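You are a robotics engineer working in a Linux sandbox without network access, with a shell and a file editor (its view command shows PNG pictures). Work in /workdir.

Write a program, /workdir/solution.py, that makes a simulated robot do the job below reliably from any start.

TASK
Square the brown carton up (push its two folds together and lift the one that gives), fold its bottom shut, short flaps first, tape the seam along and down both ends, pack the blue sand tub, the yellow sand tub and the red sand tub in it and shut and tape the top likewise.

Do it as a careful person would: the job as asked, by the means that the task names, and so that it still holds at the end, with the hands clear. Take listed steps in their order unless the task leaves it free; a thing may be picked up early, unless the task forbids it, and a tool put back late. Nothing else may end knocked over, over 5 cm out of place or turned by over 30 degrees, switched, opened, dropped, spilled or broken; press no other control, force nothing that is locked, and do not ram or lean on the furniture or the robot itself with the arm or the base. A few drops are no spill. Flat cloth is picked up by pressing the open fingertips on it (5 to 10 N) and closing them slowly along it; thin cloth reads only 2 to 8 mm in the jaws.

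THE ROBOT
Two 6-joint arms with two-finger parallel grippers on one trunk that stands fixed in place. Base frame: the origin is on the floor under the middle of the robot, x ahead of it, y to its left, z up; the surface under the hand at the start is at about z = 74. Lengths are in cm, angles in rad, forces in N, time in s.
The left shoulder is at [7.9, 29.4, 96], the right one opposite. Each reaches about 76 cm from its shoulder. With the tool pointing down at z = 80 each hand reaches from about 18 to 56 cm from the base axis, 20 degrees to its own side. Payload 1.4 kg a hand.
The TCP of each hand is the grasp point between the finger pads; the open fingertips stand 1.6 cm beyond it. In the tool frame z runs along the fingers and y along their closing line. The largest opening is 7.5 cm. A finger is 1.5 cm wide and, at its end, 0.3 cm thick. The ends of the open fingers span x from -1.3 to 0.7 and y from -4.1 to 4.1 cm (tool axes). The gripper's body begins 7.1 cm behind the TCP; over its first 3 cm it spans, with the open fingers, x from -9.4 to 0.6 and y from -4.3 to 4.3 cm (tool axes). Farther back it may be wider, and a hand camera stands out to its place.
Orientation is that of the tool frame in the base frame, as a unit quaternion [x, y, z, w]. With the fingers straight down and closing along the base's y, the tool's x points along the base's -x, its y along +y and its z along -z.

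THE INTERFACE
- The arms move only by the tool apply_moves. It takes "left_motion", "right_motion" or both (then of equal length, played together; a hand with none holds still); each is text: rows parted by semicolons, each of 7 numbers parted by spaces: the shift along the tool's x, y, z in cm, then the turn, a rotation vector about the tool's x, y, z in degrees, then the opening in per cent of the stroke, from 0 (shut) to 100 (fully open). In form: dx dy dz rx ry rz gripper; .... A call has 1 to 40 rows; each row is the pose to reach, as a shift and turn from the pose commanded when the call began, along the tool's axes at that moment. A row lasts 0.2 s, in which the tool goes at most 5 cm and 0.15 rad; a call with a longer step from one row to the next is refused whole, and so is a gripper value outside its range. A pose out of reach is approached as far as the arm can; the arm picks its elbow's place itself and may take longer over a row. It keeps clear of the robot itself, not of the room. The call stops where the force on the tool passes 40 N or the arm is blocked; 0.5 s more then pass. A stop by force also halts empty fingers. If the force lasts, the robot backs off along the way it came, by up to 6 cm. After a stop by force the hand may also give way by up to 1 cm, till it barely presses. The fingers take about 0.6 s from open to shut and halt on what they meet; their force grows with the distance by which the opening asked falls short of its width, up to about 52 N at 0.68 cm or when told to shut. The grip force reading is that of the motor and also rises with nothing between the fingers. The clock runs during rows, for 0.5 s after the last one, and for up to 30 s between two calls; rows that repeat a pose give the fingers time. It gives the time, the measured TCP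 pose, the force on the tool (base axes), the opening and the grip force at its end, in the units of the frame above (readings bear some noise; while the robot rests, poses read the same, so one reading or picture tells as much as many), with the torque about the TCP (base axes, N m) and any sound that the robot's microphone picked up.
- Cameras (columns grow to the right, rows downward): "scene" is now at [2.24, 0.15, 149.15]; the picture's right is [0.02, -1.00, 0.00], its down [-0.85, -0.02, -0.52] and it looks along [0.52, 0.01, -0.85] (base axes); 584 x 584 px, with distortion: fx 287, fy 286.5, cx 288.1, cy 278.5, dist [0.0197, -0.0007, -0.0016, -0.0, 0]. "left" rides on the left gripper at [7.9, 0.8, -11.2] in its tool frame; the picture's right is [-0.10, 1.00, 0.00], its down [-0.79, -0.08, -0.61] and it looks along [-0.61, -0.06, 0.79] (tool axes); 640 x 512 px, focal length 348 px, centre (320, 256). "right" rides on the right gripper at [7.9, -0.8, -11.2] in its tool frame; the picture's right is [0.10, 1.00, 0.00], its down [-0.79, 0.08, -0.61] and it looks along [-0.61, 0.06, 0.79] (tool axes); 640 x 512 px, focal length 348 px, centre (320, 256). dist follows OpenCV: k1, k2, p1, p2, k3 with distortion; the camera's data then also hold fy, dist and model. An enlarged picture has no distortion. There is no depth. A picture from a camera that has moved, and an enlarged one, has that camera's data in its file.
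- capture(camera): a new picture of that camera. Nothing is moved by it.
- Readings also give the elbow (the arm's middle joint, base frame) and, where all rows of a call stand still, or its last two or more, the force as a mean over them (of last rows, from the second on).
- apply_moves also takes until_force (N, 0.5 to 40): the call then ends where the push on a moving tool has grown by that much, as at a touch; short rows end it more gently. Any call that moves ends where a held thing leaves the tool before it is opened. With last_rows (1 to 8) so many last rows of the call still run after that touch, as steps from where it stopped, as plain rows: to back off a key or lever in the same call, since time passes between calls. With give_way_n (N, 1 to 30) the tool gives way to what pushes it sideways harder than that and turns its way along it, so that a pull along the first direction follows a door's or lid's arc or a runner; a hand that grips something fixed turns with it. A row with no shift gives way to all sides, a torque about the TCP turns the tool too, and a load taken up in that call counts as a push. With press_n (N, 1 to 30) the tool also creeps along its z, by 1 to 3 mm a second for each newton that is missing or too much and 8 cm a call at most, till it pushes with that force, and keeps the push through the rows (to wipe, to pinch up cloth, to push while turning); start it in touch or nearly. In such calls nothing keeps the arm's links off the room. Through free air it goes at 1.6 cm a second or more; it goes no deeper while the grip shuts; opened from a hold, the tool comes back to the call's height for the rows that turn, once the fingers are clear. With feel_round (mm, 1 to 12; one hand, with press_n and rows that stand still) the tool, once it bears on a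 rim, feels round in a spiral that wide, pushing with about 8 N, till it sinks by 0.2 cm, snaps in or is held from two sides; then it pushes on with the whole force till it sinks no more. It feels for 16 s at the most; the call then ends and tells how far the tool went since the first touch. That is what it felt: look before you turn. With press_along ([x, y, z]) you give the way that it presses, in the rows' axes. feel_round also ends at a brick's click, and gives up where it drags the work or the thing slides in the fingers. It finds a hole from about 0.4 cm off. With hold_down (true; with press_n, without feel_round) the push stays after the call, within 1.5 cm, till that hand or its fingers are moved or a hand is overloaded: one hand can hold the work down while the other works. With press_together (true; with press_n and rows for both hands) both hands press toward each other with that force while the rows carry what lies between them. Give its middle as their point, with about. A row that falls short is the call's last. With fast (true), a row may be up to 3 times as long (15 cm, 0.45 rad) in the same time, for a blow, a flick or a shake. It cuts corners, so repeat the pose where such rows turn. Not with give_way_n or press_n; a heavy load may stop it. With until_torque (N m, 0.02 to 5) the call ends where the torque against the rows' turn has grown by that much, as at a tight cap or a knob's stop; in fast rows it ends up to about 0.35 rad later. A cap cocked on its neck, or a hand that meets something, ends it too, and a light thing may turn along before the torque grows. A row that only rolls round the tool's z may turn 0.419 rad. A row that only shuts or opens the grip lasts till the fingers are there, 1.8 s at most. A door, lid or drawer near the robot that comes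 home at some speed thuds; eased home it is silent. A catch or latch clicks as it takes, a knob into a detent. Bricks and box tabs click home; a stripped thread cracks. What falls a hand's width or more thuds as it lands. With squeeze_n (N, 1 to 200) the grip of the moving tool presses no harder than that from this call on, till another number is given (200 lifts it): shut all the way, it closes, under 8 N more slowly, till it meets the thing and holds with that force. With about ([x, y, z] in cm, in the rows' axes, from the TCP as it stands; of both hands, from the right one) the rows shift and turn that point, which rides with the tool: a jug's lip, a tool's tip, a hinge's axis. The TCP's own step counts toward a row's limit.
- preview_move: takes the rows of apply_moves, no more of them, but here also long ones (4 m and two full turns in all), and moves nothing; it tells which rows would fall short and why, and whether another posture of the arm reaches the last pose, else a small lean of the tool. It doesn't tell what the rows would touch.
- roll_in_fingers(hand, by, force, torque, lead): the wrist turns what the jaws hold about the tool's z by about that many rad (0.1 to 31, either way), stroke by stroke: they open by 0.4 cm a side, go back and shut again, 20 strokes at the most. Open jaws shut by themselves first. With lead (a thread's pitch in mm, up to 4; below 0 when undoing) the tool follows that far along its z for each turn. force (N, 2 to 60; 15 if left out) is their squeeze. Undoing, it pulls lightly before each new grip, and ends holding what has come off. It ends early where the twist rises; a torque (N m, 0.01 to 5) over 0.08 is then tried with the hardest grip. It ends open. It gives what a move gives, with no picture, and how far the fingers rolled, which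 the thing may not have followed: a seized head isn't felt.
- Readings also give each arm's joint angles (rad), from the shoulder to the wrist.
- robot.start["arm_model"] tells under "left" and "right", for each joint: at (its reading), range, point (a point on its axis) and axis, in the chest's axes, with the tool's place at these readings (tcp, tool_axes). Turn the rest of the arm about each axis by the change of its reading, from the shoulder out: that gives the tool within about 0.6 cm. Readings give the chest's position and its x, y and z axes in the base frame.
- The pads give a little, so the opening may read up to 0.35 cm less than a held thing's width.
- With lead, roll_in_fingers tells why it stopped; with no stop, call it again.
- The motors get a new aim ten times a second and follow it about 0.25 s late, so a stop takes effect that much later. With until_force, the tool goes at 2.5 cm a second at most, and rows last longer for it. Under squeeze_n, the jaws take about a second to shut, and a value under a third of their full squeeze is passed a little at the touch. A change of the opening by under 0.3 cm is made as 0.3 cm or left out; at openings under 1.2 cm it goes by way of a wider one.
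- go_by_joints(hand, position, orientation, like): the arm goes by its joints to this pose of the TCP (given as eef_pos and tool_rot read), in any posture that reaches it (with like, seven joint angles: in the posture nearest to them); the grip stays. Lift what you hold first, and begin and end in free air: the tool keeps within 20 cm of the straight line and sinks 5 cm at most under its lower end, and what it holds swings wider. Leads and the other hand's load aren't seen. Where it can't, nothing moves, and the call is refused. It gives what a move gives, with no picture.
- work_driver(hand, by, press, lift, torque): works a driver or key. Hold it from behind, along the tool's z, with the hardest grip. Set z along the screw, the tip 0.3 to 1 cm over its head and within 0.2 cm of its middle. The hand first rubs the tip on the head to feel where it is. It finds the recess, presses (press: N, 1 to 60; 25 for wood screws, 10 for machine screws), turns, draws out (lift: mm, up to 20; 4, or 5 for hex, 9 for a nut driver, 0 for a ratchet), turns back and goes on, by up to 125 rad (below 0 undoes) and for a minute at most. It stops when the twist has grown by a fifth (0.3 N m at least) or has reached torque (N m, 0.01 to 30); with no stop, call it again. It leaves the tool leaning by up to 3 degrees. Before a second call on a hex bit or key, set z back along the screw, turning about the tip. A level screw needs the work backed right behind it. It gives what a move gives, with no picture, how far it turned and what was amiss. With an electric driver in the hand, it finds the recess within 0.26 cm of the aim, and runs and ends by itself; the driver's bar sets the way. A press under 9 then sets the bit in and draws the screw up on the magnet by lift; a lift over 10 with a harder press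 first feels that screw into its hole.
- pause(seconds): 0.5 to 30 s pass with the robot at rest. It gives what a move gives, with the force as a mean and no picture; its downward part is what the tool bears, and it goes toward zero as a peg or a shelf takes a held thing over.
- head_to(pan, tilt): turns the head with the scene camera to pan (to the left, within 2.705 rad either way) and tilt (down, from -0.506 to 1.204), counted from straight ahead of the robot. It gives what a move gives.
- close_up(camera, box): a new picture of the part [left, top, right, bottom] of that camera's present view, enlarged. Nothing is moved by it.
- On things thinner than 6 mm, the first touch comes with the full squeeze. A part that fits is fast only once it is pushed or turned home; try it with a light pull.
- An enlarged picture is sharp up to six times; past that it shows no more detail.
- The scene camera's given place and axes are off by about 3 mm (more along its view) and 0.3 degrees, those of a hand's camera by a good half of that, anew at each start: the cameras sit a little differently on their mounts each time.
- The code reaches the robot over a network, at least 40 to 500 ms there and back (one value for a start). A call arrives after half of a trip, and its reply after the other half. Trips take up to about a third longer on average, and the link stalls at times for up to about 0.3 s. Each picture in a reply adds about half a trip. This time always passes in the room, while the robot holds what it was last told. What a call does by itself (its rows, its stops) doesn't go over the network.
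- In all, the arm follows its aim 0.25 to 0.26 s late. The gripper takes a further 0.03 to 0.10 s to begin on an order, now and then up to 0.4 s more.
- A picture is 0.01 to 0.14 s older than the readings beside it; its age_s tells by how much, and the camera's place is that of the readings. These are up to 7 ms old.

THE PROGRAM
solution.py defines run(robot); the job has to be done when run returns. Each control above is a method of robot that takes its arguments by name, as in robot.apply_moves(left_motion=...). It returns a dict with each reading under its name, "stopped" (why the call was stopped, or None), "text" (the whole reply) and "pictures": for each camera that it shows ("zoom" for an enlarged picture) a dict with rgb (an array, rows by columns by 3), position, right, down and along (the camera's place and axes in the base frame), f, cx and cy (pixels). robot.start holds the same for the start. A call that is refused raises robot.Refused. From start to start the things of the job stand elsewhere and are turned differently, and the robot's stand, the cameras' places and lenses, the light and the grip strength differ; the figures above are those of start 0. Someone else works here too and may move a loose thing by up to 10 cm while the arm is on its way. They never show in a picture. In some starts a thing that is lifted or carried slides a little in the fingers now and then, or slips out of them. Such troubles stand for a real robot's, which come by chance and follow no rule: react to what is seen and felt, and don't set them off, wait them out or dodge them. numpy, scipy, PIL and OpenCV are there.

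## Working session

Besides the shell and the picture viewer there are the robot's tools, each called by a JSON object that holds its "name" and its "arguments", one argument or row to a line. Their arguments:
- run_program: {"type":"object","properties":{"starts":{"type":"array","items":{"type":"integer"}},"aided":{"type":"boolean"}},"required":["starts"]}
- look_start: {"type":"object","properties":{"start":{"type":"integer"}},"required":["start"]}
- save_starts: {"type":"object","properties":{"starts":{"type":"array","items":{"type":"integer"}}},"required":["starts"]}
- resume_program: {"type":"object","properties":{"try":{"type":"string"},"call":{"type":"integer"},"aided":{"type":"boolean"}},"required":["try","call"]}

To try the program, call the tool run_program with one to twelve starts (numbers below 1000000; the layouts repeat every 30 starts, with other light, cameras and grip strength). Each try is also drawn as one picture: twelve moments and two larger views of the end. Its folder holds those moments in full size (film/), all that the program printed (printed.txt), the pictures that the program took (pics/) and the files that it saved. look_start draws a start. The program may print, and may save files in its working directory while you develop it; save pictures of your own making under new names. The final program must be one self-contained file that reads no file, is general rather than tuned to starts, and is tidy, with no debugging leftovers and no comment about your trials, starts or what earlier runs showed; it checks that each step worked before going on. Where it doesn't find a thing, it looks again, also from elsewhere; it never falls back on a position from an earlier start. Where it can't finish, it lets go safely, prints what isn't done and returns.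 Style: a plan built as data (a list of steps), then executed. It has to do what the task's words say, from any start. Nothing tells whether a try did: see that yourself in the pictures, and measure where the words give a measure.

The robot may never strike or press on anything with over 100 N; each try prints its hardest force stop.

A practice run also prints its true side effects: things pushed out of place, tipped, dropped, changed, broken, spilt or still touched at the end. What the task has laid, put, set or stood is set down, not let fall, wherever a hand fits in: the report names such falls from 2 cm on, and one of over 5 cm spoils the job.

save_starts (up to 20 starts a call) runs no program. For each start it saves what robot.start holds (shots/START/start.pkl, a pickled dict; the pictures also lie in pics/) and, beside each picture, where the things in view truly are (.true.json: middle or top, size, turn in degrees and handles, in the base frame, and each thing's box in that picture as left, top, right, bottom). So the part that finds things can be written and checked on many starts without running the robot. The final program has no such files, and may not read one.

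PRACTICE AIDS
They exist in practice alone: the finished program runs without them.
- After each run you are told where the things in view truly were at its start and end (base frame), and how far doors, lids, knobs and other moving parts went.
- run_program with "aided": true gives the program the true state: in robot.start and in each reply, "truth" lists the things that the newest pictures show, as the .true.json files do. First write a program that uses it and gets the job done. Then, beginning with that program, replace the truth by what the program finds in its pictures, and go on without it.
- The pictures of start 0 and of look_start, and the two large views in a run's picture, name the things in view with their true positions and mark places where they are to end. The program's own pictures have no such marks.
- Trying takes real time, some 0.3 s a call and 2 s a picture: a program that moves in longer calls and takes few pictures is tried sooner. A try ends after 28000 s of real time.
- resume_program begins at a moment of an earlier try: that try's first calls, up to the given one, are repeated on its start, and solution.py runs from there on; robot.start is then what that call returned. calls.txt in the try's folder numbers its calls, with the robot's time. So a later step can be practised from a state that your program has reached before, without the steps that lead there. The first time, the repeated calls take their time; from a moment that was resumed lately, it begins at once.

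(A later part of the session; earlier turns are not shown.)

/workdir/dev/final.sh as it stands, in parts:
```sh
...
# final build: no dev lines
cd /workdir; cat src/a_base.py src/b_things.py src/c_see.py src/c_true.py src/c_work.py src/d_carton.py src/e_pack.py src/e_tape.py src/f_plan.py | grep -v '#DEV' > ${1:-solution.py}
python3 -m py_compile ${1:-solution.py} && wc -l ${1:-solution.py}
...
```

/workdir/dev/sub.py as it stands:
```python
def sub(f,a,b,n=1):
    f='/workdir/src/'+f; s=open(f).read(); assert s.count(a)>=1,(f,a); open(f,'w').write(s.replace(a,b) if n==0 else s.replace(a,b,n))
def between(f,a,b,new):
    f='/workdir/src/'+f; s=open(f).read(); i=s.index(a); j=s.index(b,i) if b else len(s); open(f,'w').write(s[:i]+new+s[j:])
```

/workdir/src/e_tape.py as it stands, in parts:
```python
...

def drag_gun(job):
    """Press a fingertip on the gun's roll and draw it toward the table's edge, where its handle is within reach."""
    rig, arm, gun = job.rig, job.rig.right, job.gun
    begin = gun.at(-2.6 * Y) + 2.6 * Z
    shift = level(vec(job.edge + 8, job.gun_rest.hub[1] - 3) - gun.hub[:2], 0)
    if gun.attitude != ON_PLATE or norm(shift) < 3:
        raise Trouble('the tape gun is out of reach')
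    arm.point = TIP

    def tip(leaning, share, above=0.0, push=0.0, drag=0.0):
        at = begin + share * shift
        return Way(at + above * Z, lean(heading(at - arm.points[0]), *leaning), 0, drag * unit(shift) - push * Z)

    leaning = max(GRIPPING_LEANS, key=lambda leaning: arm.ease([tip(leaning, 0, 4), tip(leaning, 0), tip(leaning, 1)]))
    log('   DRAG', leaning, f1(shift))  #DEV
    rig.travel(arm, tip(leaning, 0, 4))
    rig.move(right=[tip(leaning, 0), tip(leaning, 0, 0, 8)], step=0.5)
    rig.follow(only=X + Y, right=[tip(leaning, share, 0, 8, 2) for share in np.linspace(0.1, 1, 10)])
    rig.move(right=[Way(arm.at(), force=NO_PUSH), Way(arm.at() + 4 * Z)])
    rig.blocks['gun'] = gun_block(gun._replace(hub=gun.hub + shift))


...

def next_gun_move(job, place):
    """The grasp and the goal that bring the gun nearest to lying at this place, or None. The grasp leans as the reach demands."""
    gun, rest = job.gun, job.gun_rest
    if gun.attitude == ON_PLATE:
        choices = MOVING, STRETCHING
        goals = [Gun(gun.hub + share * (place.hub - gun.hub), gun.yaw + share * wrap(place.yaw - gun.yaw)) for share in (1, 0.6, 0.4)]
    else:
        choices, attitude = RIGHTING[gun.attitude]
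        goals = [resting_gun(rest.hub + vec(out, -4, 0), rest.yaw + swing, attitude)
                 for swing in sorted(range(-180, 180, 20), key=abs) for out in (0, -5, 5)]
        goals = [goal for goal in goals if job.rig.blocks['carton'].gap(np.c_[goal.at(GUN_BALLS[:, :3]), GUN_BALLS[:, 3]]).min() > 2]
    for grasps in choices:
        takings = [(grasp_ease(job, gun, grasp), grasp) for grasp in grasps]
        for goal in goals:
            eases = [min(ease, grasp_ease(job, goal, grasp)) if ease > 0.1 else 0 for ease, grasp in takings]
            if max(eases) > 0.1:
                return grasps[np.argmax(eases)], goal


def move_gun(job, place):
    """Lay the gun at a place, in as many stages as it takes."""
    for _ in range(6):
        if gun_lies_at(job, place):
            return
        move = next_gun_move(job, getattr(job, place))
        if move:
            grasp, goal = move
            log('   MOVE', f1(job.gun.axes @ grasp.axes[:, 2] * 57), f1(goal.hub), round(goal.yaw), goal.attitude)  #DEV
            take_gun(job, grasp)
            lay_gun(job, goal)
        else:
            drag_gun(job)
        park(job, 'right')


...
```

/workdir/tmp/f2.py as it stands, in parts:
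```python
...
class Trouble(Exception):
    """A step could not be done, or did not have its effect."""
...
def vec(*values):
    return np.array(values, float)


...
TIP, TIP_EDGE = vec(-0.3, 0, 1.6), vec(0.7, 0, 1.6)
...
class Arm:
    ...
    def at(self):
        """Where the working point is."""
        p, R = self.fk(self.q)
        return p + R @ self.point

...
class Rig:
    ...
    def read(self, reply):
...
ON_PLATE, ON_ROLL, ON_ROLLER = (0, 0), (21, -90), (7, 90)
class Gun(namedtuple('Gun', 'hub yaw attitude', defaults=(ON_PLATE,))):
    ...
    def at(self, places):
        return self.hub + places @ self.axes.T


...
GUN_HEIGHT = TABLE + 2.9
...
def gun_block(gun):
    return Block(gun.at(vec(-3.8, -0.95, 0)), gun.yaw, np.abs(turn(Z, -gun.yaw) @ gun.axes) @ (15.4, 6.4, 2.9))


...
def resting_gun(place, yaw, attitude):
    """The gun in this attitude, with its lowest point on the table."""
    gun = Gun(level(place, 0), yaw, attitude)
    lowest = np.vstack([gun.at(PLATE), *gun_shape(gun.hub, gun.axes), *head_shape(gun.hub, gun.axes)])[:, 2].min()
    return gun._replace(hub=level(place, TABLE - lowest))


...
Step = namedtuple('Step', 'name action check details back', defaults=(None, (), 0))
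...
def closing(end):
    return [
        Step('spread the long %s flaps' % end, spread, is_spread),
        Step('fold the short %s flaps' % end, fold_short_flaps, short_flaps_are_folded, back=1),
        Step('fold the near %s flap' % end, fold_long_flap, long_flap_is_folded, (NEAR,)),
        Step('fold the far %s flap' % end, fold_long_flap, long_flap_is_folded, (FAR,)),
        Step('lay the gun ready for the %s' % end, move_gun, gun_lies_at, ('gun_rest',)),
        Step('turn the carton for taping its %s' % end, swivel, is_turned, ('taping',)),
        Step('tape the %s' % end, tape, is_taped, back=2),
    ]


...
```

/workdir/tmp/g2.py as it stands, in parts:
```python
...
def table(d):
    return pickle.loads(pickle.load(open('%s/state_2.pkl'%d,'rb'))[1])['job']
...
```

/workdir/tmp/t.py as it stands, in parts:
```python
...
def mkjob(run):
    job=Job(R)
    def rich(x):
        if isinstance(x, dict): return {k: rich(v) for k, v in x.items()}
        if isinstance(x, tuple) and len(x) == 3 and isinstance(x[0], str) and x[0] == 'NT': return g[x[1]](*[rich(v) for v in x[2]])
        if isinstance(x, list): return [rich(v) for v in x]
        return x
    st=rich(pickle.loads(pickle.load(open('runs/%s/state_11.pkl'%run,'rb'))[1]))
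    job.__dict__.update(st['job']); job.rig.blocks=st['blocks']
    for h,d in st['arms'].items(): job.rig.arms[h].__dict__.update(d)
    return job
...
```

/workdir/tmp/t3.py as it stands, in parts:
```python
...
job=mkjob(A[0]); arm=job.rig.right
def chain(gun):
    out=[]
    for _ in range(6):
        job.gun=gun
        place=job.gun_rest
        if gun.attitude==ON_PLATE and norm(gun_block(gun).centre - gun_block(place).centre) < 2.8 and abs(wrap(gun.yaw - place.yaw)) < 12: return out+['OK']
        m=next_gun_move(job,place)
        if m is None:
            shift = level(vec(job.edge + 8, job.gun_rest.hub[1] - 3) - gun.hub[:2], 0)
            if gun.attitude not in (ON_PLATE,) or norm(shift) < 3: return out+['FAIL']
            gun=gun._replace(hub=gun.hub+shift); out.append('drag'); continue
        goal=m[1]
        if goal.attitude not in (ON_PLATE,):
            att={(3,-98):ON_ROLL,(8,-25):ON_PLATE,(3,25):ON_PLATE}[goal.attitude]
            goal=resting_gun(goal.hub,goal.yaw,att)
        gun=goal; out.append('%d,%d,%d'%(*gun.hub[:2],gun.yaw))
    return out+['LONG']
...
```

```bash
cd /workdir && cat > tmp/e.py <<'E'
from sub import *
between('e_tape.py', "def drag_gun(job):", "    arm.point = TIP\n\n    def tip(", '''def drag_gun(job, goal):
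    """Press a fingertip on the gun's roll and draw it over the table."""
    rig, arm, gun = job.rig, job.rig.right, job.gun
    begin, shift = gun.at(-2.6 * Y) + 2.6 * Z, goal.hub - gun.hub
''')
sub('e_tape.py', "gun_block(gun._replace(hub=gun.hub + shift))", "gun_block(goal)")
sub('e_tape.py', '''def next_gun_move(job, place):''', '''def next_gun_move(job, gun, place):''')
sub('e_tape.py', '''    gun, rest = job.gun, job.gun_rest
    if gun.attitude == ON_PLATE:''', '''    if gun.attitude == ON_PLATE:''')
sub('e_tape.py', '''resting_gun(rest.hub + vec(out, -4, 0), rest.yaw + swing, attitude)''', '''resting_gun(job.gun_rest.hub + vec(out, -4, 0), job.gun_rest.yaw + swing, attitude)''')
sub('e_tape.py', '''def move_gun(job, place):''', '''def spot_within_reach(job, place):
    """Where, near the table's edge, the gun can be taken by its handle."""
    for out, aside in product((8, 6.5), (3, 8, 12)):
        goal = job.gun._replace(hub=vec(job.edge + out, job.gun_rest.hub[1] - aside, GUN_HEIGHT))
        if goal.attitude == ON_PLATE and next_gun_move(job, goal, place):
            return goal
    raise Trouble('the tape gun is out of reach')


def move_gun(job, place):''')
sub('e_tape.py', "next_gun_move(job, getattr(job, place))", "next_gun_move(job, job.gun, getattr(job, place))")
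sub('e_tape.py', "            drag_gun(job)\n", "            drag_gun(job, spot_within_reach(job, getattr(job, place)))\n")
E
PYTHONPATH=dev ./py tmp/e.py && dev/final.sh tmp/f2.py; python3 - <<'E'
s=open('/workdir/tmp/t3.py').read()
i=s.index("        m=next_gun_move"); j=s.index("        goal=m[1]")
s=s[:i]+'''        m=next_gun_move(job,gun,place)
        if m is None:
            try: gun=spot_within_reach(job,place)
            except Trouble: return out+['FAIL']
            out.append('drag %d,%d'%tuple(gun.hub[:2])); continue
'''+s[j:]
open('/workdir/tmp/t3.py','w').write(s)
E
(./py tmp/t3.py 105_start137 ON_PLATE "range(90,300,20)" > tmp/o1.txt 2>&1 &) ; ./py tmp/t3.py 105_start137 ON_ROLL "(90,135,270)" > tmp/o2.txt 2>&1; sleep 45; cat tmp/o1.txt tmp/o2.txt
```

```text
2246 tmp/f2.py
unused top: []
unused methods: []
unused attrs: ['__doc__']
undefined: []
longest 137 over 140: 0
edge 40.2 [ 54.2 -47.5  76.9] 50.059845976060785
ON_PLATE 90 (54.5, -59) ['drag 48,-50', '54,-47,50', 'OK'] 3s
ON_PLATE 90 (62, -48) ['drag 48,-50', '54,-47,50', 'OK'] 3s
ON_PLATE 90 (54, -45) ['54,-47,50', 'OK'] 1s
ON_PLATE 110 (54.5, -59) ['drag 48,-50', '54,-47,50', 'OK'] 3s
ON_PLATE 110 (62, -48) ['drag 48,-50', '54,-47,50', 'OK'] 3s
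ON_PLATE 110 (54, -45) ['54,-47,50', 'OK'] 1s
ON_PLATE 130 (54.5, -59) ['drag 48,-50', '54,-47,50', 'OK'] 3s
ON_PLATE 130 (62, -48) ['drag 48,-50', '54,-47,50', 'OK'] 3s
ON_PLATE 130 (54, -45) ['54,-47,50', 'OK'] 1s
ON_PLATE 150 (54.5, -59) ['drag 48,-50', '54,-47,50', 'OK'] 3s
ON_PLATE 150 (62, -48) ['drag 48,-50', '54,-47,50', 'OK'] 3s
ON_PLATE 150 (54, -45) ['drag 48,-50', '54,-47,50', 'OK'] 3s
ON_PLATE 170 (54.5, -59) ['drag 48,-50', '54,-47,50', 'OK'] 3s
ON_PLATE 170 (62, -48) ['drag 48,-50', '54,-47,50', 'OK'] 3s
ON_PLATE 170 (54, -45) ['drag 48,-50', '54,-47,50', 'OK'] 3s
ON_PLATE 190 (54.5, -59) ['drag 48,-50', '54,-47,50', 'OK'] 3s
ON_PLATE 190 (62, -48) ['drag 48,-50', '54,-47,50', 'OK'] 3s
ON_PLATE 190 (54, -45) ['drag 48,-50', '54,-47,50', 'OK'] 3s
ON_PLATE 210 (54.5, -59) ['drag 48,-50', '54,-47,50', 'OK'] 3s
ON_PLATE 210 (62, -48) ['drag 48,-50', '54,-47,50', 'OK'] 3s
ON_PLATE 210 (54, -45) ['drag 48,-50', '54,-47,50', 'OK'] 3s
ON_PLATE 230 (54.5, -59) ['drag 48,-55', '54,-47,50', 'OK'] 3s
ON_PLATE 230 (62, -48) ['drag 48,-55', '54,-47,50', 'OK'] 3s
ON_PLATE 230 (54, -45) ['drag 48,-55', '54,-47,50', 'OK'] 3s
ON_PLATE 250 (54.5, -59) ['54,-47,410', 'OK'] 1s
ON_PLATE 250 (62, -48) ['drag 48,-55', '54,-47,410', 'OK'] 2s
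ON_PLATE 250 (54, -45) ['drag 48,-55', '54,-47,410', 'OK'] 2s
ON_PLATE 270 (54.5, -59) ['54,-47,410', 'OK'] 0s
ON_PLATE 270 (62, -48) ['drag 48,-50', '51,-48,354', '54,-47,410', 'OK'] 1s
ON_PLATE 270 (54, -45) ['drag 48,-50', '51,-48,354', '54,-47,410', 'OK'] 1s
ON_PLATE 290 (54.5, -59) ['54,-47,410', 'OK'] 0s
ON_PLATE 290 (62, -48) ['drag 48,-50', '54,-47,410', 'OK'] 1s
ON_PLATE 290 (54, -45) ['drag 48,-50', '54,-47,410', 'OK'] 0s
edge 40.2 [ 54.2 -47.5  76.9] 50.059845976060785
ON_ROLL 90 (54.5, -59) ['49,-51,170', 'drag 48,-50', '54,-47,50', 'OK'] 7s
ON_ROLL 90 (62, -48) ['54,-51,-49', '54,-47,50', 'OK'] 5s
ON_ROLL 90 (54, -45) ['54,-51,-49', '54,-47,50', 'OK'] 6s
ON_ROLL 135 (54.5, -59) ['54,-51,170', 'drag 48,-50', '54,-47,50', 'OK'] 9s
ON_ROLL 135 (62, -48) ['49,-51,170', 'drag 48,-50', '54,-47,50', 'OK'] 6s
ON_ROLL 135 (54, -45) ['49,-51,190', 'drag 48,-50', '54,-47,50', 'OK'] 5s
ON_ROLL 270 (54.5, -59) ['54,-51,-29', '54,-47,50', 'OK'] 2s
ON_ROLL 270 (62, -48) ['54,-51,-49', '54,-47,50', 'OK'] 5s
ON_ROLL 270 (54, -45) ['59,-51,-109', 'drag 48,-55', '54,-47,50', 'OK'] 4s
```

```bash
cd /workdir && sed 's/place=job.gun_rest/place=job.gun_home/' tmp/t3.py > tmp/t6.py && (./py tmp/t6.py 105_start137 ON_PLATE "range(0,360,30)" > tmp/o1.txt 2>&1 &) ; sed -i "s/runs\/%s\/state_11/runs\/%s\/state_11/" tmp/t.py; ./py tmp/t6.py 101_start70 ON_PLATE "range(0,360,30)" > tmp/o2.txt 2>&1; sleep 45; cat tmp/o1.txt tmp/o2.txt
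```

```text
edge 40.2 [ 54.2 -47.5  76.9] 50.059845976060785
ON_PLATE 0 (54.5, -59) ['74,-52,5', 'OK'] 0s
ON_PLATE 0 (62, -48) ['74,-52,5', 'OK'] 0s
ON_PLATE 0 (54, -45) ['74,-52,5', 'OK'] 0s
ON_PLATE 30 (54.5, -59) ['74,-52,5', 'OK'] 0s
ON_PLATE 30 (62, -48) ['74,-52,5', 'OK'] 0s
ON_PLATE 30 (54, -45) ['74,-52,5', 'OK'] 0s
ON_PLATE 60 (54.5, -59) ['66,-54,27', '74,-52,5', 'OK'] 2s
ON_PLATE 60 (62, -48) ['69,-50,27', '74,-52,5', 'OK'] 2s
ON_PLATE 60 (54, -45) ['62,-47,38', '74,-52,5', 'OK'] 1s
ON_PLATE 90 (54.5, -59) ['drag 48,-50', '63,-51,39', '70,-52,19', '74,-52,5', 'OK'] 5s
ON_PLATE 90 (62, -48) ['drag 48,-50', '63,-51,39', '70,-52,19', '74,-52,5', 'OK'] 5s
ON_PLATE 90 (54, -45) ['66,-49,39', '71,-51,19', '74,-52,5', 'OK'] 3s
ON_PLATE 120 (54.5, -59) ['drag 48,-50', '58,-51,74', '64,-51,47', '70,-52,22', '74,-52,5', 'OK'] 6s
ON_PLATE 120 (62, -48) ['drag 48,-50', '58,-51,74', '64,-51,47', '70,-52,22', '74,-52,5', 'OK'] 6s
ON_PLATE 120 (54, -45) ['drag 48,-50', '58,-51,74', '64,-51,47', '70,-52,22', '74,-52,5', 'OK'] 7s
ON_PLATE 150 (54.5, -59) ['FAIL'] 8s
ON_PLATE 150 (62, -48) ['FAIL'] 8s
ON_PLATE 150 (54, -45) ['FAIL'] 8s
ON_PLATE 180 (54.5, -59) ['FAIL'] 8s
ON_PLATE 180 (62, -48) ['FAIL'] 8s
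ON_PLATE 180 (54, -45) ['FAIL'] 8s
ON_PLATE 210 (54.5, -59) ['drag 46,-59', '57,-56,272', '64,-54,309', '74,-52,365', 'OK'] 11s
ON_PLATE 210 (62, -48) ['drag 46,-59', '57,-56,272', '64,-54,309', '74,-52,365', 'OK'] 11s
edge 30.2 [ 53.  -44.5  76.9] 52.84331860594409
ON_PLATE 0 (54.5, -59) ['55,-50,-10', 'OK'] 0s
ON_PLATE 0 (62, -48) ['55,-50,-10', 'OK'] 0s
ON_PLATE 0 (54, -45) ['55,-50,-10', 'OK'] 0s
ON_PLATE 30 (54.5, -59) ['55,-50,-10', 'OK'] 0s
ON_PLATE 30 (62, -48) ['55,-50,-10', 'OK'] 0s
ON_PLATE 30 (54, -45) ['55,-50,-10', 'OK'] 0s
ON_PLATE 60 (54.5, -59) ['55,-50,-10', 'OK'] 1s
ON_PLATE 60 (62, -48) ['55,-50,-10', 'OK'] 1s
ON_PLATE 60 (54, -45) ['55,-50,-10', 'OK'] 1s
ON_PLATE 90 (54.5, -59) ['drag 38,-47', '48,-49,29', '55,-50,-10', 'OK'] 2s
ON_PLATE 90 (62, -48) ['drag 38,-47', '48,-49,29', '55,-50,-10', 'OK'] 2s
ON_PLATE 90 (54, -45) ['54,-47,49', '55,-50,-10', 'OK'] 1s
ON_PLATE 120 (54.5, -59) ['drag 38,-47', '48,-49,41', '55,-50,-10', 'OK'] 3s
ON_PLATE 120 (62, -48) ['drag 38,-47', '48,-49,41', '55,-50,-10', 'OK'] 3s
ON_PLATE 120 (54, -45) ['54,-47,67', '55,-50,-10', 'OK'] 2s
ON_PLATE 150 (54.5, -59) ['drag 38,-47', '48,-49,53', '55,-50,-10', 'OK'] 4s
ON_PLATE 150 (62, -48) ['drag 38,-47', '48,-49,53', '55,-50,-10', 'OK'] 4s
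ON_PLATE 150 (54, -45) ['drag 38,-47', '48,-49,53', '55,-50,-10', 'OK'] 4s
ON_PLATE 180 (54.5, -59) ['drag 38,-52', '45,-51,247', '51,-51,308', '55,-50,349', 'OK'] 5s
ON_PLATE 180 (62, -48) ['drag 38,-52', '45,-51,247', '51,-51,308', '55,-50,349', 'OK'] 5s
ON_PLATE 180 (54, -45) ['drag 38,-52', '45,-51,247', '51,-51,308', '55,-50,349', 'OK'] 5s
ON_PLATE 210 (54.5, -59) ['drag 38,-47', '45,-48,265', '55,-50,349', 'OK'] 3s
ON_PLATE 210 (62, -48) ['drag 38,-47', '45,-48,265', '55,-50,349', 'OK'] 3s
ON_PLATE 210 (54, -45) ['drag 38,-47', '45,-48,265', '55,-50,349', 'OK'] 3s
ON_PLATE 240 (54.5, -59) ['55,-50,349', 'OK'] 1s
ON_PLATE 240 (62, -48) ['drag 38,-47', '48,-49,305', '55,-50,349', 'OK'] 2s
ON_PLATE 240 (54, -45) ['drag 38,-47', '48,-49,305', '55,-50,349', 'OK'] 2s
ON_PLATE 270 (54.5, -59) ['55,-50,349', 'OK'] 1s
ON_PLATE 270 (62, -48) ['drag 38,-47', '55,-50,349', 'OK'] 1s
ON_PLATE 270 (54, -45) ['drag 38,-47', '55,-50,349', 'OK'] 0s
ON_PLATE 300 (54.5, -59) ['55,-50,349', 'OK'] 0s
ON_PLATE 300 (62, -48) ['55,-50,349', 'OK'] 1s
ON_PLATE 300 (54, -45) ['55,-50,349', 'OK'] 1s
ON_PLATE 330 (54.5, -59) ['55,-50,349', 'OK'] 0s
ON_PLATE 330 (62, -48) ['55,-50,349', 'OK'] 0s
ON_PLATE 330 (54, -45) ['55,-50,349', 'OK'] 0s
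```

```bash
cd /workdir && cat > tmp/e.py <<'E'
from sub import *
sub('f_plan.py', '''        Step('tape the %s' % end, tape, is_taped, back=2),
''', '''        Step('tape the %s' % end, tape, is_taped, back=2),
        Step('leave the gun clear of the %s' % end, move_gun, gun_lies_at, ('gun_rest',)),
''')
E
PYTHONPATH=dev ./py tmp/e.py && dev/final.sh tmp/f2.py; cat tmp/o.py; N=60 dev/mk.sh tmp/o.py | grep -v "^t[0-9]\|OFF\|RENEW" | tail -30; cat src/d_carton.py
```

```text
2247 tmp/f2.py
unused top: []
unused methods: []
unused attrs: ['__doc__']
undefined: []
longest 137 over 140: 0
STOP, DEV_ONCE = None, 4
   margin 0.35 
== 27 leave the gun clear of the top
   margin 9.00 
== 28 put the gun back
   MOVE (11.2 14.8 -53.9) (65.0 -54.0 76.9) 0 (0, 0)
   HAND gun [11 11 11 11 11 11 11 11 11] (0.0 0.0 0.0 0.0 0.0 0.0 0.0 0.0 0.0)
   margin 0.24 
The carton is packed and taped.
DRY OK arms gap 1.7 time 898 cpu 13.7


# ---------------------------------------------------------------- squaring and standing the carton

def lies_in_place(job, place, distance, angle):
    box = see_box(job)
    return norm((box.centre - place.centre)[:2]) < distance and abs(box.yaw - place.yaw) < angle


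def flat_is_in_place(job):
    return job.stance != FLAT or lies_in_place(job, job.flat, 2.2, 6)


# Tilts and rolls at which a finger bears with its rough end or back, not with its smooth edge.
GRIPPING_LEANS = ((25, 0), (33, 0), (45, -85), (52, -80), (56, -70))


def slide_flat(job):
    """Press a fingertip of each hand on the flat carton, and draw it to the place where it is squared."""
    if flat_is_in_place(job):
        return
    rig, flat = job.rig, job.box
    rig.left.point = rig.right.point = TIP
    grips = {hand: (on_flat(job, flat, hand) - flat.centre) @ turn(Z, flat.yaw) for hand in HANDS}
    leans = {}

    def place(hand, share):
        centre, yaw = (a + share * (b - a) for a, b in zip(flat, job.flat))
        return centre + turn(Z, yaw) @ grips[hand]

    def tip(hand, share, above=0.0, push=0.0, drag=0.0):
        at, onward = place(hand, share), place(hand, share + 0.1) - place(hand, share - 0.1)
        R = lean(heading(at - rig.arms[hand].points[0]), *leans[hand])
        return Way(at + above * Z, R, 0, drag * onward / max(norm(onward), 0.4) - push * Z)

    for hand, arm in rig.arms.items():
        for leans[hand] in GRIPPING_LEANS:
            if arm.ease([tip(hand, share, above) for share in (0, 1) for above in (0, 4)]) > 0.18:
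                break
        log('   lean', hand, leans[hand], arm.ease([tip(hand, share, above) for share in (0, 1) for above in (0, 4)]))  #DEV
        rig.travel(arm, tip(hand, 0, 4))
    confirm_box(job)
    rig.move(**{hand: [tip(hand, 0), tip(hand, 0, 0, 7)] for hand in HANDS}, step=0.5)
    rig.follow(only=X + Y, **{hand: [tip(hand, share, 0, 7, 1.5) for share in (0.2, 0.4, 0.6, 0.8, 1, 1)] for hand in HANDS})
    rig.move(**{hand: [Way(arm.at(), force=NO_PUSH), Way(arm.at() + 4 * Z)] for hand, arm in rig.arms.items()})
    job.expect(box=job.flat)
    park(job)


def pin_flat(job, place, s, n):
    """Slide the left fingertips onto the rim by which the lower layer juts out, and press that down."""
    rig, arm = job.rig, job.rig.left
    place = level(place, rig.feel(arm, place + 0.7 * Z) + 0.3)
    rig.follow(only=Z, left=[Way(place + ahead * n, force=NO_PUSH) for ahead in (0, 0, 0.6, 1.2, 1.8, 2.4)])
    rig.move(left=Way(place + 3.2 * n - 1.2 * Z), step=0.5)
    landing = arm.at()
    if (landing - place)[2] > 0.7:
        raise Trouble('the left finger has missed the rim of the lower layer')
    rig.move(left=Way(landing, force=1.5 * n - 2.7 * s - 10 * Z))
    log('   PIN', f1(landing - place), f1(arm.at() - landing))  #DEV
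    if (arm.at() - landing)[2] < -1.1:
        raise Trouble('the left finger slipped off the flat carton')


def square(job):
    """Hold the flat carton down, push its right fold toward the left one and lift it.

    The creases spring back, so the walls are taken well past upright.
    """
    rig, flat = job.rig, see_box(job)
    middle, s, n = level(flat.centre, TABLE), flat.s, flat.n
    R_left = turn(s, -38) @ lean(flat.yaw - 180, 25)
    R_right = turn(n, 40) @ turn(s, -27) @ lean(flat.yaw - 90)
    rig.left.point, rig.right.point = TIP_EDGE, vec(0, -3.75, 1.6)
    pin, fold = middle - 1.5 * s - 14.5 * n, middle - 27.2 * s - 1.5 * n
    rig.travel(rig.left, Way(pin + 6 * Z, R_left, 0))
    rig.travel(rig.right, Way(fold + 6 * Z, R_right, 100))
    confirm_box(job)
    rig.move(left=Way(pin + Z), right=Way(fold + Z), step=2)
    fold = level(fold, rig.feel(rig.right, fold + 0.7 * Z))
    rig.move(right=Way(fold - 0.3 * Z, force=NO_PUSH))
    pin_flat(job, pin, s, n)
    rig.move(right=Way(fold + 1.7 * s + 0.2 * Z, force=4 * s), step=0.7)
    angles()  #DEV
    if (rig.right.at() - rig.right.goal()) @ s > 1.2:
        raise Trouble('the flat carton slid from under the left finger')
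    hinge = middle - HALF_LENGTH * s + 0.5 * Z - 1.5 * n
    rig.right.point = vec(0, -3.75, 1.2)

    def arc(angle, radius, push):
        out = sin(angle) * Z - cos(angle) * s
        R = R_right @ turn(Y, 15 * np.clip((angle - 70) / 50, 0, 1))
        return Way(hinge + radius * out, R, force=-push * out * max(0, 1 - angle / 90))

    rig.move(right=[arc(a, 14.5, 4) for a in range(5, 91, 5)] + [arc(a, 13.5, 4) for a in range(95, 138, 6)], step=1.5)
    angles()  #DEV
    rig.wait(6)
    rig.move(right=[arc(a, 13.5, 0) for a in range(130, 65, -10)])
    rig.move(left=[Way(force=NO_PUSH), Way(pin - 2.5 * n + 7 * Z)], right=Way(rig.right.goal() + 4 * Z - 4 * s))
    job.expect(LYING, Box(middle + n, flat.yaw))
    park(job)


def is_square(job):
    see_box(job, (FLAT, LYING))
    return job.stance == LYING and abs(job.carton[3] - 90) < 14


def pinch_board(job, arm):
    job.rig.move(**{arm.name: Way(grip=0)}, hold=2)
    if not 0.05 < arm.width < 0.7:
        raise Trouble('the %s hand has missed the flap' % arm.name)


def stand(job, stance):
    """Pinch the upper flap of the lying carton and tumble it onto its far end."""
    if job.stance == stance:
        return
    rig, arm, box, bench = job.rig, job.rig.right, see_box(job), job.bench
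    foot = FLAP + 0.15 if stance == BOTTOM_UP else BOARD
    hinge = box.centre - HALF_HEIGHT * box.n + (HALF_WIDTH + BOARD / 2) * Z
    arm.point = TCP

    def pinch(hinge, tilt, yaw):
        R = lean(yaw - 90, tilt, 90)
        return Way(hinge - 5.5 * R[:, 2] - 5 * toward(yaw), R)

    def tumbled(angle, short=2.0, above=-0.3):
        lever = (HALF_WIDTH + SIDE + BOARD / 2) * Z - (2 * HALF_HEIGHT + foot) * bench.n
        return bench.centre - (SIDE + short) * bench.n + above * Z + turn(bench.s, angle) @ lever

    take = pinch(hinge, 60, box.yaw)
    before = hinge - 6 * box.n - 5 * box.s + Z
    rig.travel(arm, Way(before - 3.5 * box.n + 3 * Z, take.R, 100))
    confirm_box(job)
    rig.move(right=[Way(before), take], step=2)
    pinch_board(job, arm)
    rig.move(right=[pinch(hinge + 6 * Z, 60, box.yaw), pinch(tumbled(55, 2, 3), 20, bench.yaw)], step=2)
    rig.move(right=[pinch(tumbled(a), tilt, bench.yaw) for a, tilt in ((55, 20), (65, 20), (75, 20), (83, 22), (90, 25))]
             + [pinch(tumbled(90, 0, 0), 25, bench.yaw)], step=1.5)
    rig.move(right=Way(grip=60), hold=1)
    rig.move(right=Way(arm.goal() - 6 * arm.aim[1][:, 2]))
    job.expect(stance, bench)
    park(job, 'right')


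def is_standing(job, stance):
    see_box(job, (stance, LYING if stance == BOTTOM_UP else LYING_TAPED))
    return job.stance == stance


# ---------------------------------------------------------------- folding the flaps

def on_flap(box, inward, angle, radius, off):
    """A point on the flap that folds toward inward: so far from its crease, and so far off its outer face."""
    long = abs(inward @ box.n) > 0.5
    crease = box.rim - (HALF_WIDTH + BOARD / 2) * inward if long else box.rim - BOARD * Z - (HALF_LENGTH + BOARD / 2) * inward
    return crease + radius * (sin(angle) * inward + cos(angle) * Z) + off * (sin(angle) * Z - cos(angle) * inward)


def folding_push(inward, angle, radius, stiffness, lag=0):
    """The push that a crease of this stiffness (N m / rad) takes; it yields from about 52 degrees on."""
    size = stiffness * math.radians(np.clip(angle, 0, 52)) / radius * 100
    return size * (cos(angle - lag) * inward - sin(angle - lag) * Z)


def pinch_long_flap(box, flap, along, tilt, angle, radius, grip, force):
    """The left hand's place on the near or the far long flap."""
    side = 1 if flap == FAR else -1
    R = turn(box.s, -side * angle) @ lean(box.yaw - 180, tilt)
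    return Way(on_flap(box, -side * box.n, angle, radius, 0) + along * box.s, R, grip, force)


def spread(job):
    """Bend both long flaps outward, so that the short ones can pass between them."""
    rig, box = job.rig, see_box(job)
    s, n = box.s, box.n
    rig.left.point, rig.right.point = TCP, TIP
    farthest = [on_flap(box, -n, *pose, -0.6) + 4.5 * s for pose in ((20, 10.5), (-35, 6))]
    R_right = max((lean(azimuth, tilt) for tilt in (38, 44) for azimuth in (55, 48, 41)),
                  key=lambda R: rig.right.ease([Way(place, R) for place in farthest]))

    def pinch(angle, radius=6.0, grip=0, stiffness=0.0):
        return pinch_long_flap(box, NEAR, 6.5, 55, angle, radius, grip, folding_push(-n, -angle, radius, stiffness))

    def tip(angle, radius=6.0, stiffness=0.0):
        return Way(on_flap(box, -n, angle, radius, -0.6) + 4.5 * s, R_right, 0, folding_push(n, -angle, radius, stiffness))

    rig.travel(rig.left, pinch(-10, 12, 50))
    confirm_box(job)
    rig.move(left=[pinch(0, 9, 50), pinch(0, 6, 50)], step=2)
    pinch_board(job, rig.left)
    rig.travel(rig.right, tip(20, 10.5))
    rig.move(right=tip(22, 6.5), step=2.5)
    sweep = range(10, -36, -5)
    rig.move(left=[pinch(min(0, a), stiffness=0.45) for a in sweep], right=[tip(a, stiffness=0.5) for a in sweep], step=1, hold=6)
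    angles()  #DEV
    rig.move(left=[pinch(-20), pinch(-8), pinch(-8)], right=[tip(-20), tip(20), tip(20, 10.5)], step=2)
    rig.move(left=[pinch(-8, 6, 50), pinch(-8, 6, 50), pinch(-10, 11, 50)], step=2)
    job.expect(flaps=(-11, -8, *job.flaps[LEFT:]))
    park(job)


def is_spread(job):
    see_box(job, scan=(NEAR, FAR))
    return job.flaps[:LEFT].max() < 3


def fold_short_flaps(job):
    """Push both short flaps in at once, well past shut or down to the tubs, so that they stay down."""
    rig, box = job.rig, see_box(job)
    deepest = 150 if job.stance == BOTTOM_UP else 120
    inward = dict(left=-box.s, right=box.s)
    rig.left.point = rig.right.point = TIP

    def tip(hand, extra, angle, radius, stiffness):
        first, last = dict(left=(lean(box.yaw - 155, 42 + extra), lean(box.yaw - 135, 40 + extra / 3)),
                           right=(lean(55 - extra, 40), lean(box.yaw - 45, 28 + extra / 2)))[hand]
        R = blend(first, last, np.clip((angle - 50) / 60, 0, 1))
        return Way(on_flap(box, inward[hand], angle, radius, 0.8), R, 0, folding_push(inward[hand], angle, radius, stiffness, 12))

    def tips(*poses):
        return {hand: [tip(hand, extras[hand], *pose) for pose in poses] for hand in HANDS}

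    farthest = ((-35, 7.5, 0), (10, 7, 0), (50, 6, 0), (80, 8, 0), (110, 8, 0))
    extras = {hand: max(range(0, 21, 4), key=lambda extra: arm.ease([tip(hand, extra, *pose) for pose in farthest]))
              for hand, arm in rig.arms.items()}
    log('   extras', extras)  #DEV
    for hand, (way,) in tips((-35, 7.5, 0)).items():
        rig.travel(rig.arms[hand], way)
    confirm_box(job)
    rig.move(**tips((-20, 6.6, 0)))
    rig.follow(**tips(*[(a, 6.0, 0.4) for a in range(0, deepest + 1, 10)]))
    angles()  #DEV
    rig.wait(10)
    rig.move(**tips((110, 6.2, 0.2), (85, 6.2, 0), (30, 7, 0), (-35, 7.5, 0)))
    job.expect(flaps=(*job.flaps[:LEFT], 82, 82))
    park(job)


def short_flaps_are_folded(job):
    see_box(job, scan=(LEFT, RIGHT))
    return job.flaps[LEFT:].min() > 62


def tuck_short_flaps(job, box, pinch):
    """Hold both short flaps down with the open right hand, while the left one draws the near flap over them."""
    rig, s, n = job.rig, box.s, box.n
    R = lean(box.yaw, 26, 90)
    rig.right.point = TIP + 3.9 * np.sign(R[:, 1] @ s) * Y
    spot = box.rim + 5.2 * s - 1.6 * n - 1.2 * Z
    above = Way(spot + 14 * Z - 5 * s + 2 * n, turn(s, -20) @ R, 100)
    between = Way(spot + 7 * Z - 2 * s + 0.5 * n, turn(s, -4) @ R)
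    rig.travel(rig.right, above)
    rig.move(right=[between, Way(spot + 3.5 * Z, R), Way(spot, force=-5 * Z)], step=1.5)
    angles()  #DEV
    rig.move(left=pinch(34, 0, 2), swing=0.06)
    angles()  #DEV
    rig.move(right=[Way(spot + 3 * Z, force=NO_PUSH), between, above], step=2)


def fold_long_flap(job, flap):
    """Pinch a long flap by its left end, and keep it folded till its crease has set.

    The second flap is held nearer to its crease, so that the fingers pass the edge of the first.
    """
    rig, arm, box = job.rig, job.rig.left, see_box(job)
    along, radius = (9.5, 4.8) if job.flaps[NEAR + FAR - flap] > 20 else (9.0, 6.2)

    def pinch(angle, grip=0, push=0.0, back=0.0):
        way = pinch_long_flap(box, flap, along, 76, angle, radius, grip, -push * Z)
        return way._replace(p=way.p - back * way.R[:, 2])

    first = max(-5, job.flaps[flap])
    arm.point = TCP
    rig.travel(arm, pinch(first, 55, 0, 7))
    confirm_box(job)
    rig.move(left=pinch(first, 55), step=2)
    pinch_board(job, arm)
    if job.stance == UPRIGHT and job.flaps[:LEFT].max() < 20:
        tuck_short_flaps(job, box, pinch)
        first = 34
    rig.move(left=[pinch(angle, 0, 5) for angle in (0, 15, 30, 45, 60, 75, 84) if angle > first], swing=0.06)
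    rig.wait(8)
    angles()  #DEV
    rig.move(left=[pinch(60, 0, 3), pinch(50), pinch(50, 40), pinch(50, 40), pinch(50, 40, 0, 7)], step=2)
    job.flaps[flap] = 46
    job.expect(flaps=(*job.flaps[:LEFT], 88, 88))
    park(job)


def long_flap_is_folded(job, flap):
    see_box(job, scan=(NEAR, FAR))
    return job.flaps[flap] > 33


# ---------------------------------------------------------------- turning the carton

TAPING_YAW = 131


def carry(job, route, axes):
    """Squeeze the carton's end walls between the two shut hands and take it along a route.

    The route yields the middle between the hands, the yaw and the hands' pitch; axes gives both tools' axes for these two.
    """
    rig, squeeze = job.rig, 5
    rig.left.point = rig.right.point = TIP
    walls = [END + 0.2, END + 0.2]

    def hands(middle, yaw, pitch, gap=0.0, push=0.0, back=0.0):
        return [Way(middle + (wall + gap) * out - back * R[:, 2], R, 0, -push * out)
                for wall, out, R in zip(walls, (toward(yaw), -toward(yaw)), axes(yaw, pitch))]

    def go(*poses, **pace):
        rig.move(*map(list, zip(*poses)), **pace)

    def away(middle, yaw, pitch):
        return hands(middle, yaw, pitch, 2.5, 0, 5)

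    pose = next(route)
    for arm, way in zip(rig.arms.values(), away(*pose)):
        rig.travel(arm, way)
    confirm_box(job)
    go(hands(*pose, 2.5), hands(*pose), hands(*pose, 0, squeeze), step=1.5, hold=2)
    walls[:] = [(arm.at() - pose[0]) @ toward(pose[1]) * side for arm, side in zip(rig.arms.values(), (1, -1))]
    log('   WALLS', np.round(walls, 1))  #DEV
    if abs(sum(walls) - 2 * END) > 3.5:
        raise Trouble('the hands have missed the end walls')
    go(hands(*pose, 0, squeeze))
    for onward in route:
        count = max(1, int(max(abs(onward[1] - pose[1]), abs(onward[2] - pose[2])) / 8))
        stages = [[a + (b - a) * k / count for a, b in zip(pose, onward)] for k in range(1, count + 1)]
        go(*[hands(*stage, 0, squeeze) for stage in stages], step=1.2, swing=0.08)
        carton_fit()  #DEV
        pose = onward
    go(hands(*pose), hands(*pose, 2.5), away(*pose), step=2)


def is_turned(job, place):
    return lies_in_place(job, getattr(job, place), 3, 6)


def swivel(job, place):
    """Slide and turn the carton on the table. It slips between the fingers, so what it lags is looked at and made up for."""
    def axes(yaw, pitch):
        s = toward(yaw)
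        return lean(yaw - 170, 45, -90), turn(s, -pitch) @ frame(sin(9) * s - cos(9) * Z, toward(yaw - 90))

    def pose(box):
        return level(box.centre, job.box.centre[2] + 1) - 3 * box.n, box.yaw, np.interp(box.yaw, (90, 142), (35, 61))

    def route(goal):
        yield pose(job.box)
        yield pose(goal)
        job.expect(box=goal)
        yield pose(goal._replace(yaw=goal.yaw + np.clip(goal.yaw - see_box(job).yaw, -7, 6)))
        job.expect(box=goal)

    if not is_turned(job, place):
        carry(job, route(getattr(job, place)), axes)
        park(job)


def against_end(inward, n, splay, pitch):
    """Tool axes that put a finger's rough back on an end wall; the pitch is counted from straight down toward n."""
    return frame(sin(splay) * inward + cos(splay) * (sin(pitch) * n - cos(pitch) * Z), np.cross(Z, n))


def lay_down(job):
    """Tilt the taped carton onto its far edge, draw that edge nearer, and ease the carton over onto a long wall."""
    def axes(yaw, pitch):
        s, n = toward(yaw), toward(yaw - 90)
        return against_end(-s, n, 50, pitch), against_end(s, n, 35, pitch)

    def tilted(edge, yaw, angle, press=0.0):
        lever = turn(toward(yaw), angle) @ ((HALF_HEIGHT + FLAP - 1) * Z - (SIDE + 3) * toward(yaw - 90))
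        return edge + lever - press * Z, yaw, 58 - 0.35 * angle

    box = see_box(job)
    goal = vec(max(51, job.bench.centre[0] + 1), job.bench.centre[1], TABLE)
    first, last = level(box.centre + SIDE * box.n, TABLE), goal - 7 * X
    route = [tilted(first, box.yaw, 0), tilted(first, box.yaw, 18), tilted(last, 90, 22)]
    route += [tilted(last, 90, angle, 0.7) for angle in (35, 48, 60, 72)] + [(goal - X + (SIDE + 3.3) * Z, 90, 35)]
    carry(job, iter(route), axes)
    job.expect(LYING_TAPED, Box(goal + 5 * X, 90), (0, 0, 0, 0))
    park(job)


def is_laid_down(job):
    """Standing, the carton has the same outline either way up; only the tape tells which way it is."""
    job.flaps[:] = 0
    see_box(job, (LYING_TAPED, UPRIGHT))
    if job.stance == UPRIGHT:
        job.expect(BOTTOM_UP, flaps=(90, 90, 90, 90))
        if tape_cover(job)[0] < 0.6:
            job.expect(UPRIGHT, flaps=(0, 0, 0, 0))
    return job.stance != BOTTOM_UP
```

```bash
cd /workdir && for L in 0 3 7 10 13 17 20 23 26 29; do (L=$L SEED=$L ./py dev/dry.py 2>&1 | grep "MOVE\|DRY\|DRAG" | cut -c1-90 | tr '\n' ';' | sed 's/ \+/ /g'; echo) ; done
```

```text
 MOVE (18.5 0.6 -53.9) (53.0 -43.5 76.9) 54 (0, 0); MOVE (10.9 15.0 -53.9) (60.5 -47.0 76.9) 2 (0, 0);DRY OK arms gap 1.7 time 923 cpu 14.4;
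 MOVE (18.5 -1.4 -53.9) (53.0 -44.5 76.9) 53 (0, 0); MOVE (11.2 14.8 -53.9) (64.4 -53.3 76.9) -4 (0, 0);DRY OK arms gap 1.7 time 907 cpu 14.0;
 MOVE (18.4 -2.6 -53.9) (53.0 -44.5 76.9) 53 (0, 0); MOVE (11.2 14.8 -53.9) (58.7 -54.7 76.9) -8 (0, 0);DRY OK arms gap 1.7 time 931 cpu 14.2;
 MOVE (18.5 0.7 -53.9) (53.0 -44.5 76.9) 53 (0, 0); MOVE (11.2 14.8 -53.9) (57.2 -49.6 76.9) 2 (0, 0);DRY OK arms gap 1.7 time 931 cpu 13.2;
 MOVE (18.6 -0.3 -53.9) (53.0 -44.5 76.9) 53 (0, 0); MOVE (11.2 14.8 -53.9) (65.1 -52.0 76.9) -1 (0, 0);DRY OK arms gap 1.7 time 899 cpu 13.6;
 MOVE (34.2 -2.5 -45.5) (54.0 -47.2 76.9) 50 (0, 0); MOVE (21.9 26.4 -45.5) (68.8 -60.3 76.9) -4 (0, 0);DRY OK arms gap 2.2 time 891 cpu 17.8;
 MOVE (34.3 -1.4 -45.5) (54.0 -44.5 76.9) 53 (0, 0); MOVE (20.5 27.5 -45.5) (71.4 -54.1 76.9) -2 (0, 0);DRY OK arms gap 1.7 time 926 cpu 16.9;
 MOVE (18.6 0.0 -53.9) (53.0 -48.2 76.9) 49 (0, 0); MOVE (12.2 14.0 -53.9) (56.8 -62.6 76.9) 0 (0, 0);DRY OK arms gap 1.7 time 935 cpu 12.8;
 MOVE (18.5 -1.1 -53.9) (53.0 -44.5 76.9) 53 (0, 0); MOVE (11.2 14.8 -53.9) (61.9 -50.8 76.9) -3 (0, 0);DRY OK arms gap 1.7 time 910 cpu 13.9;
 MOVE (18.0 -4.5 -53.9) (53.0 -44.5 76.9) 53 (0, 0); MOVE (11.2 14.8 -53.9) (63.7 -56.5 76.9) -14 (0, 0);DRY OK arms gap 1.7 time 909 cpu 13.7;
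```

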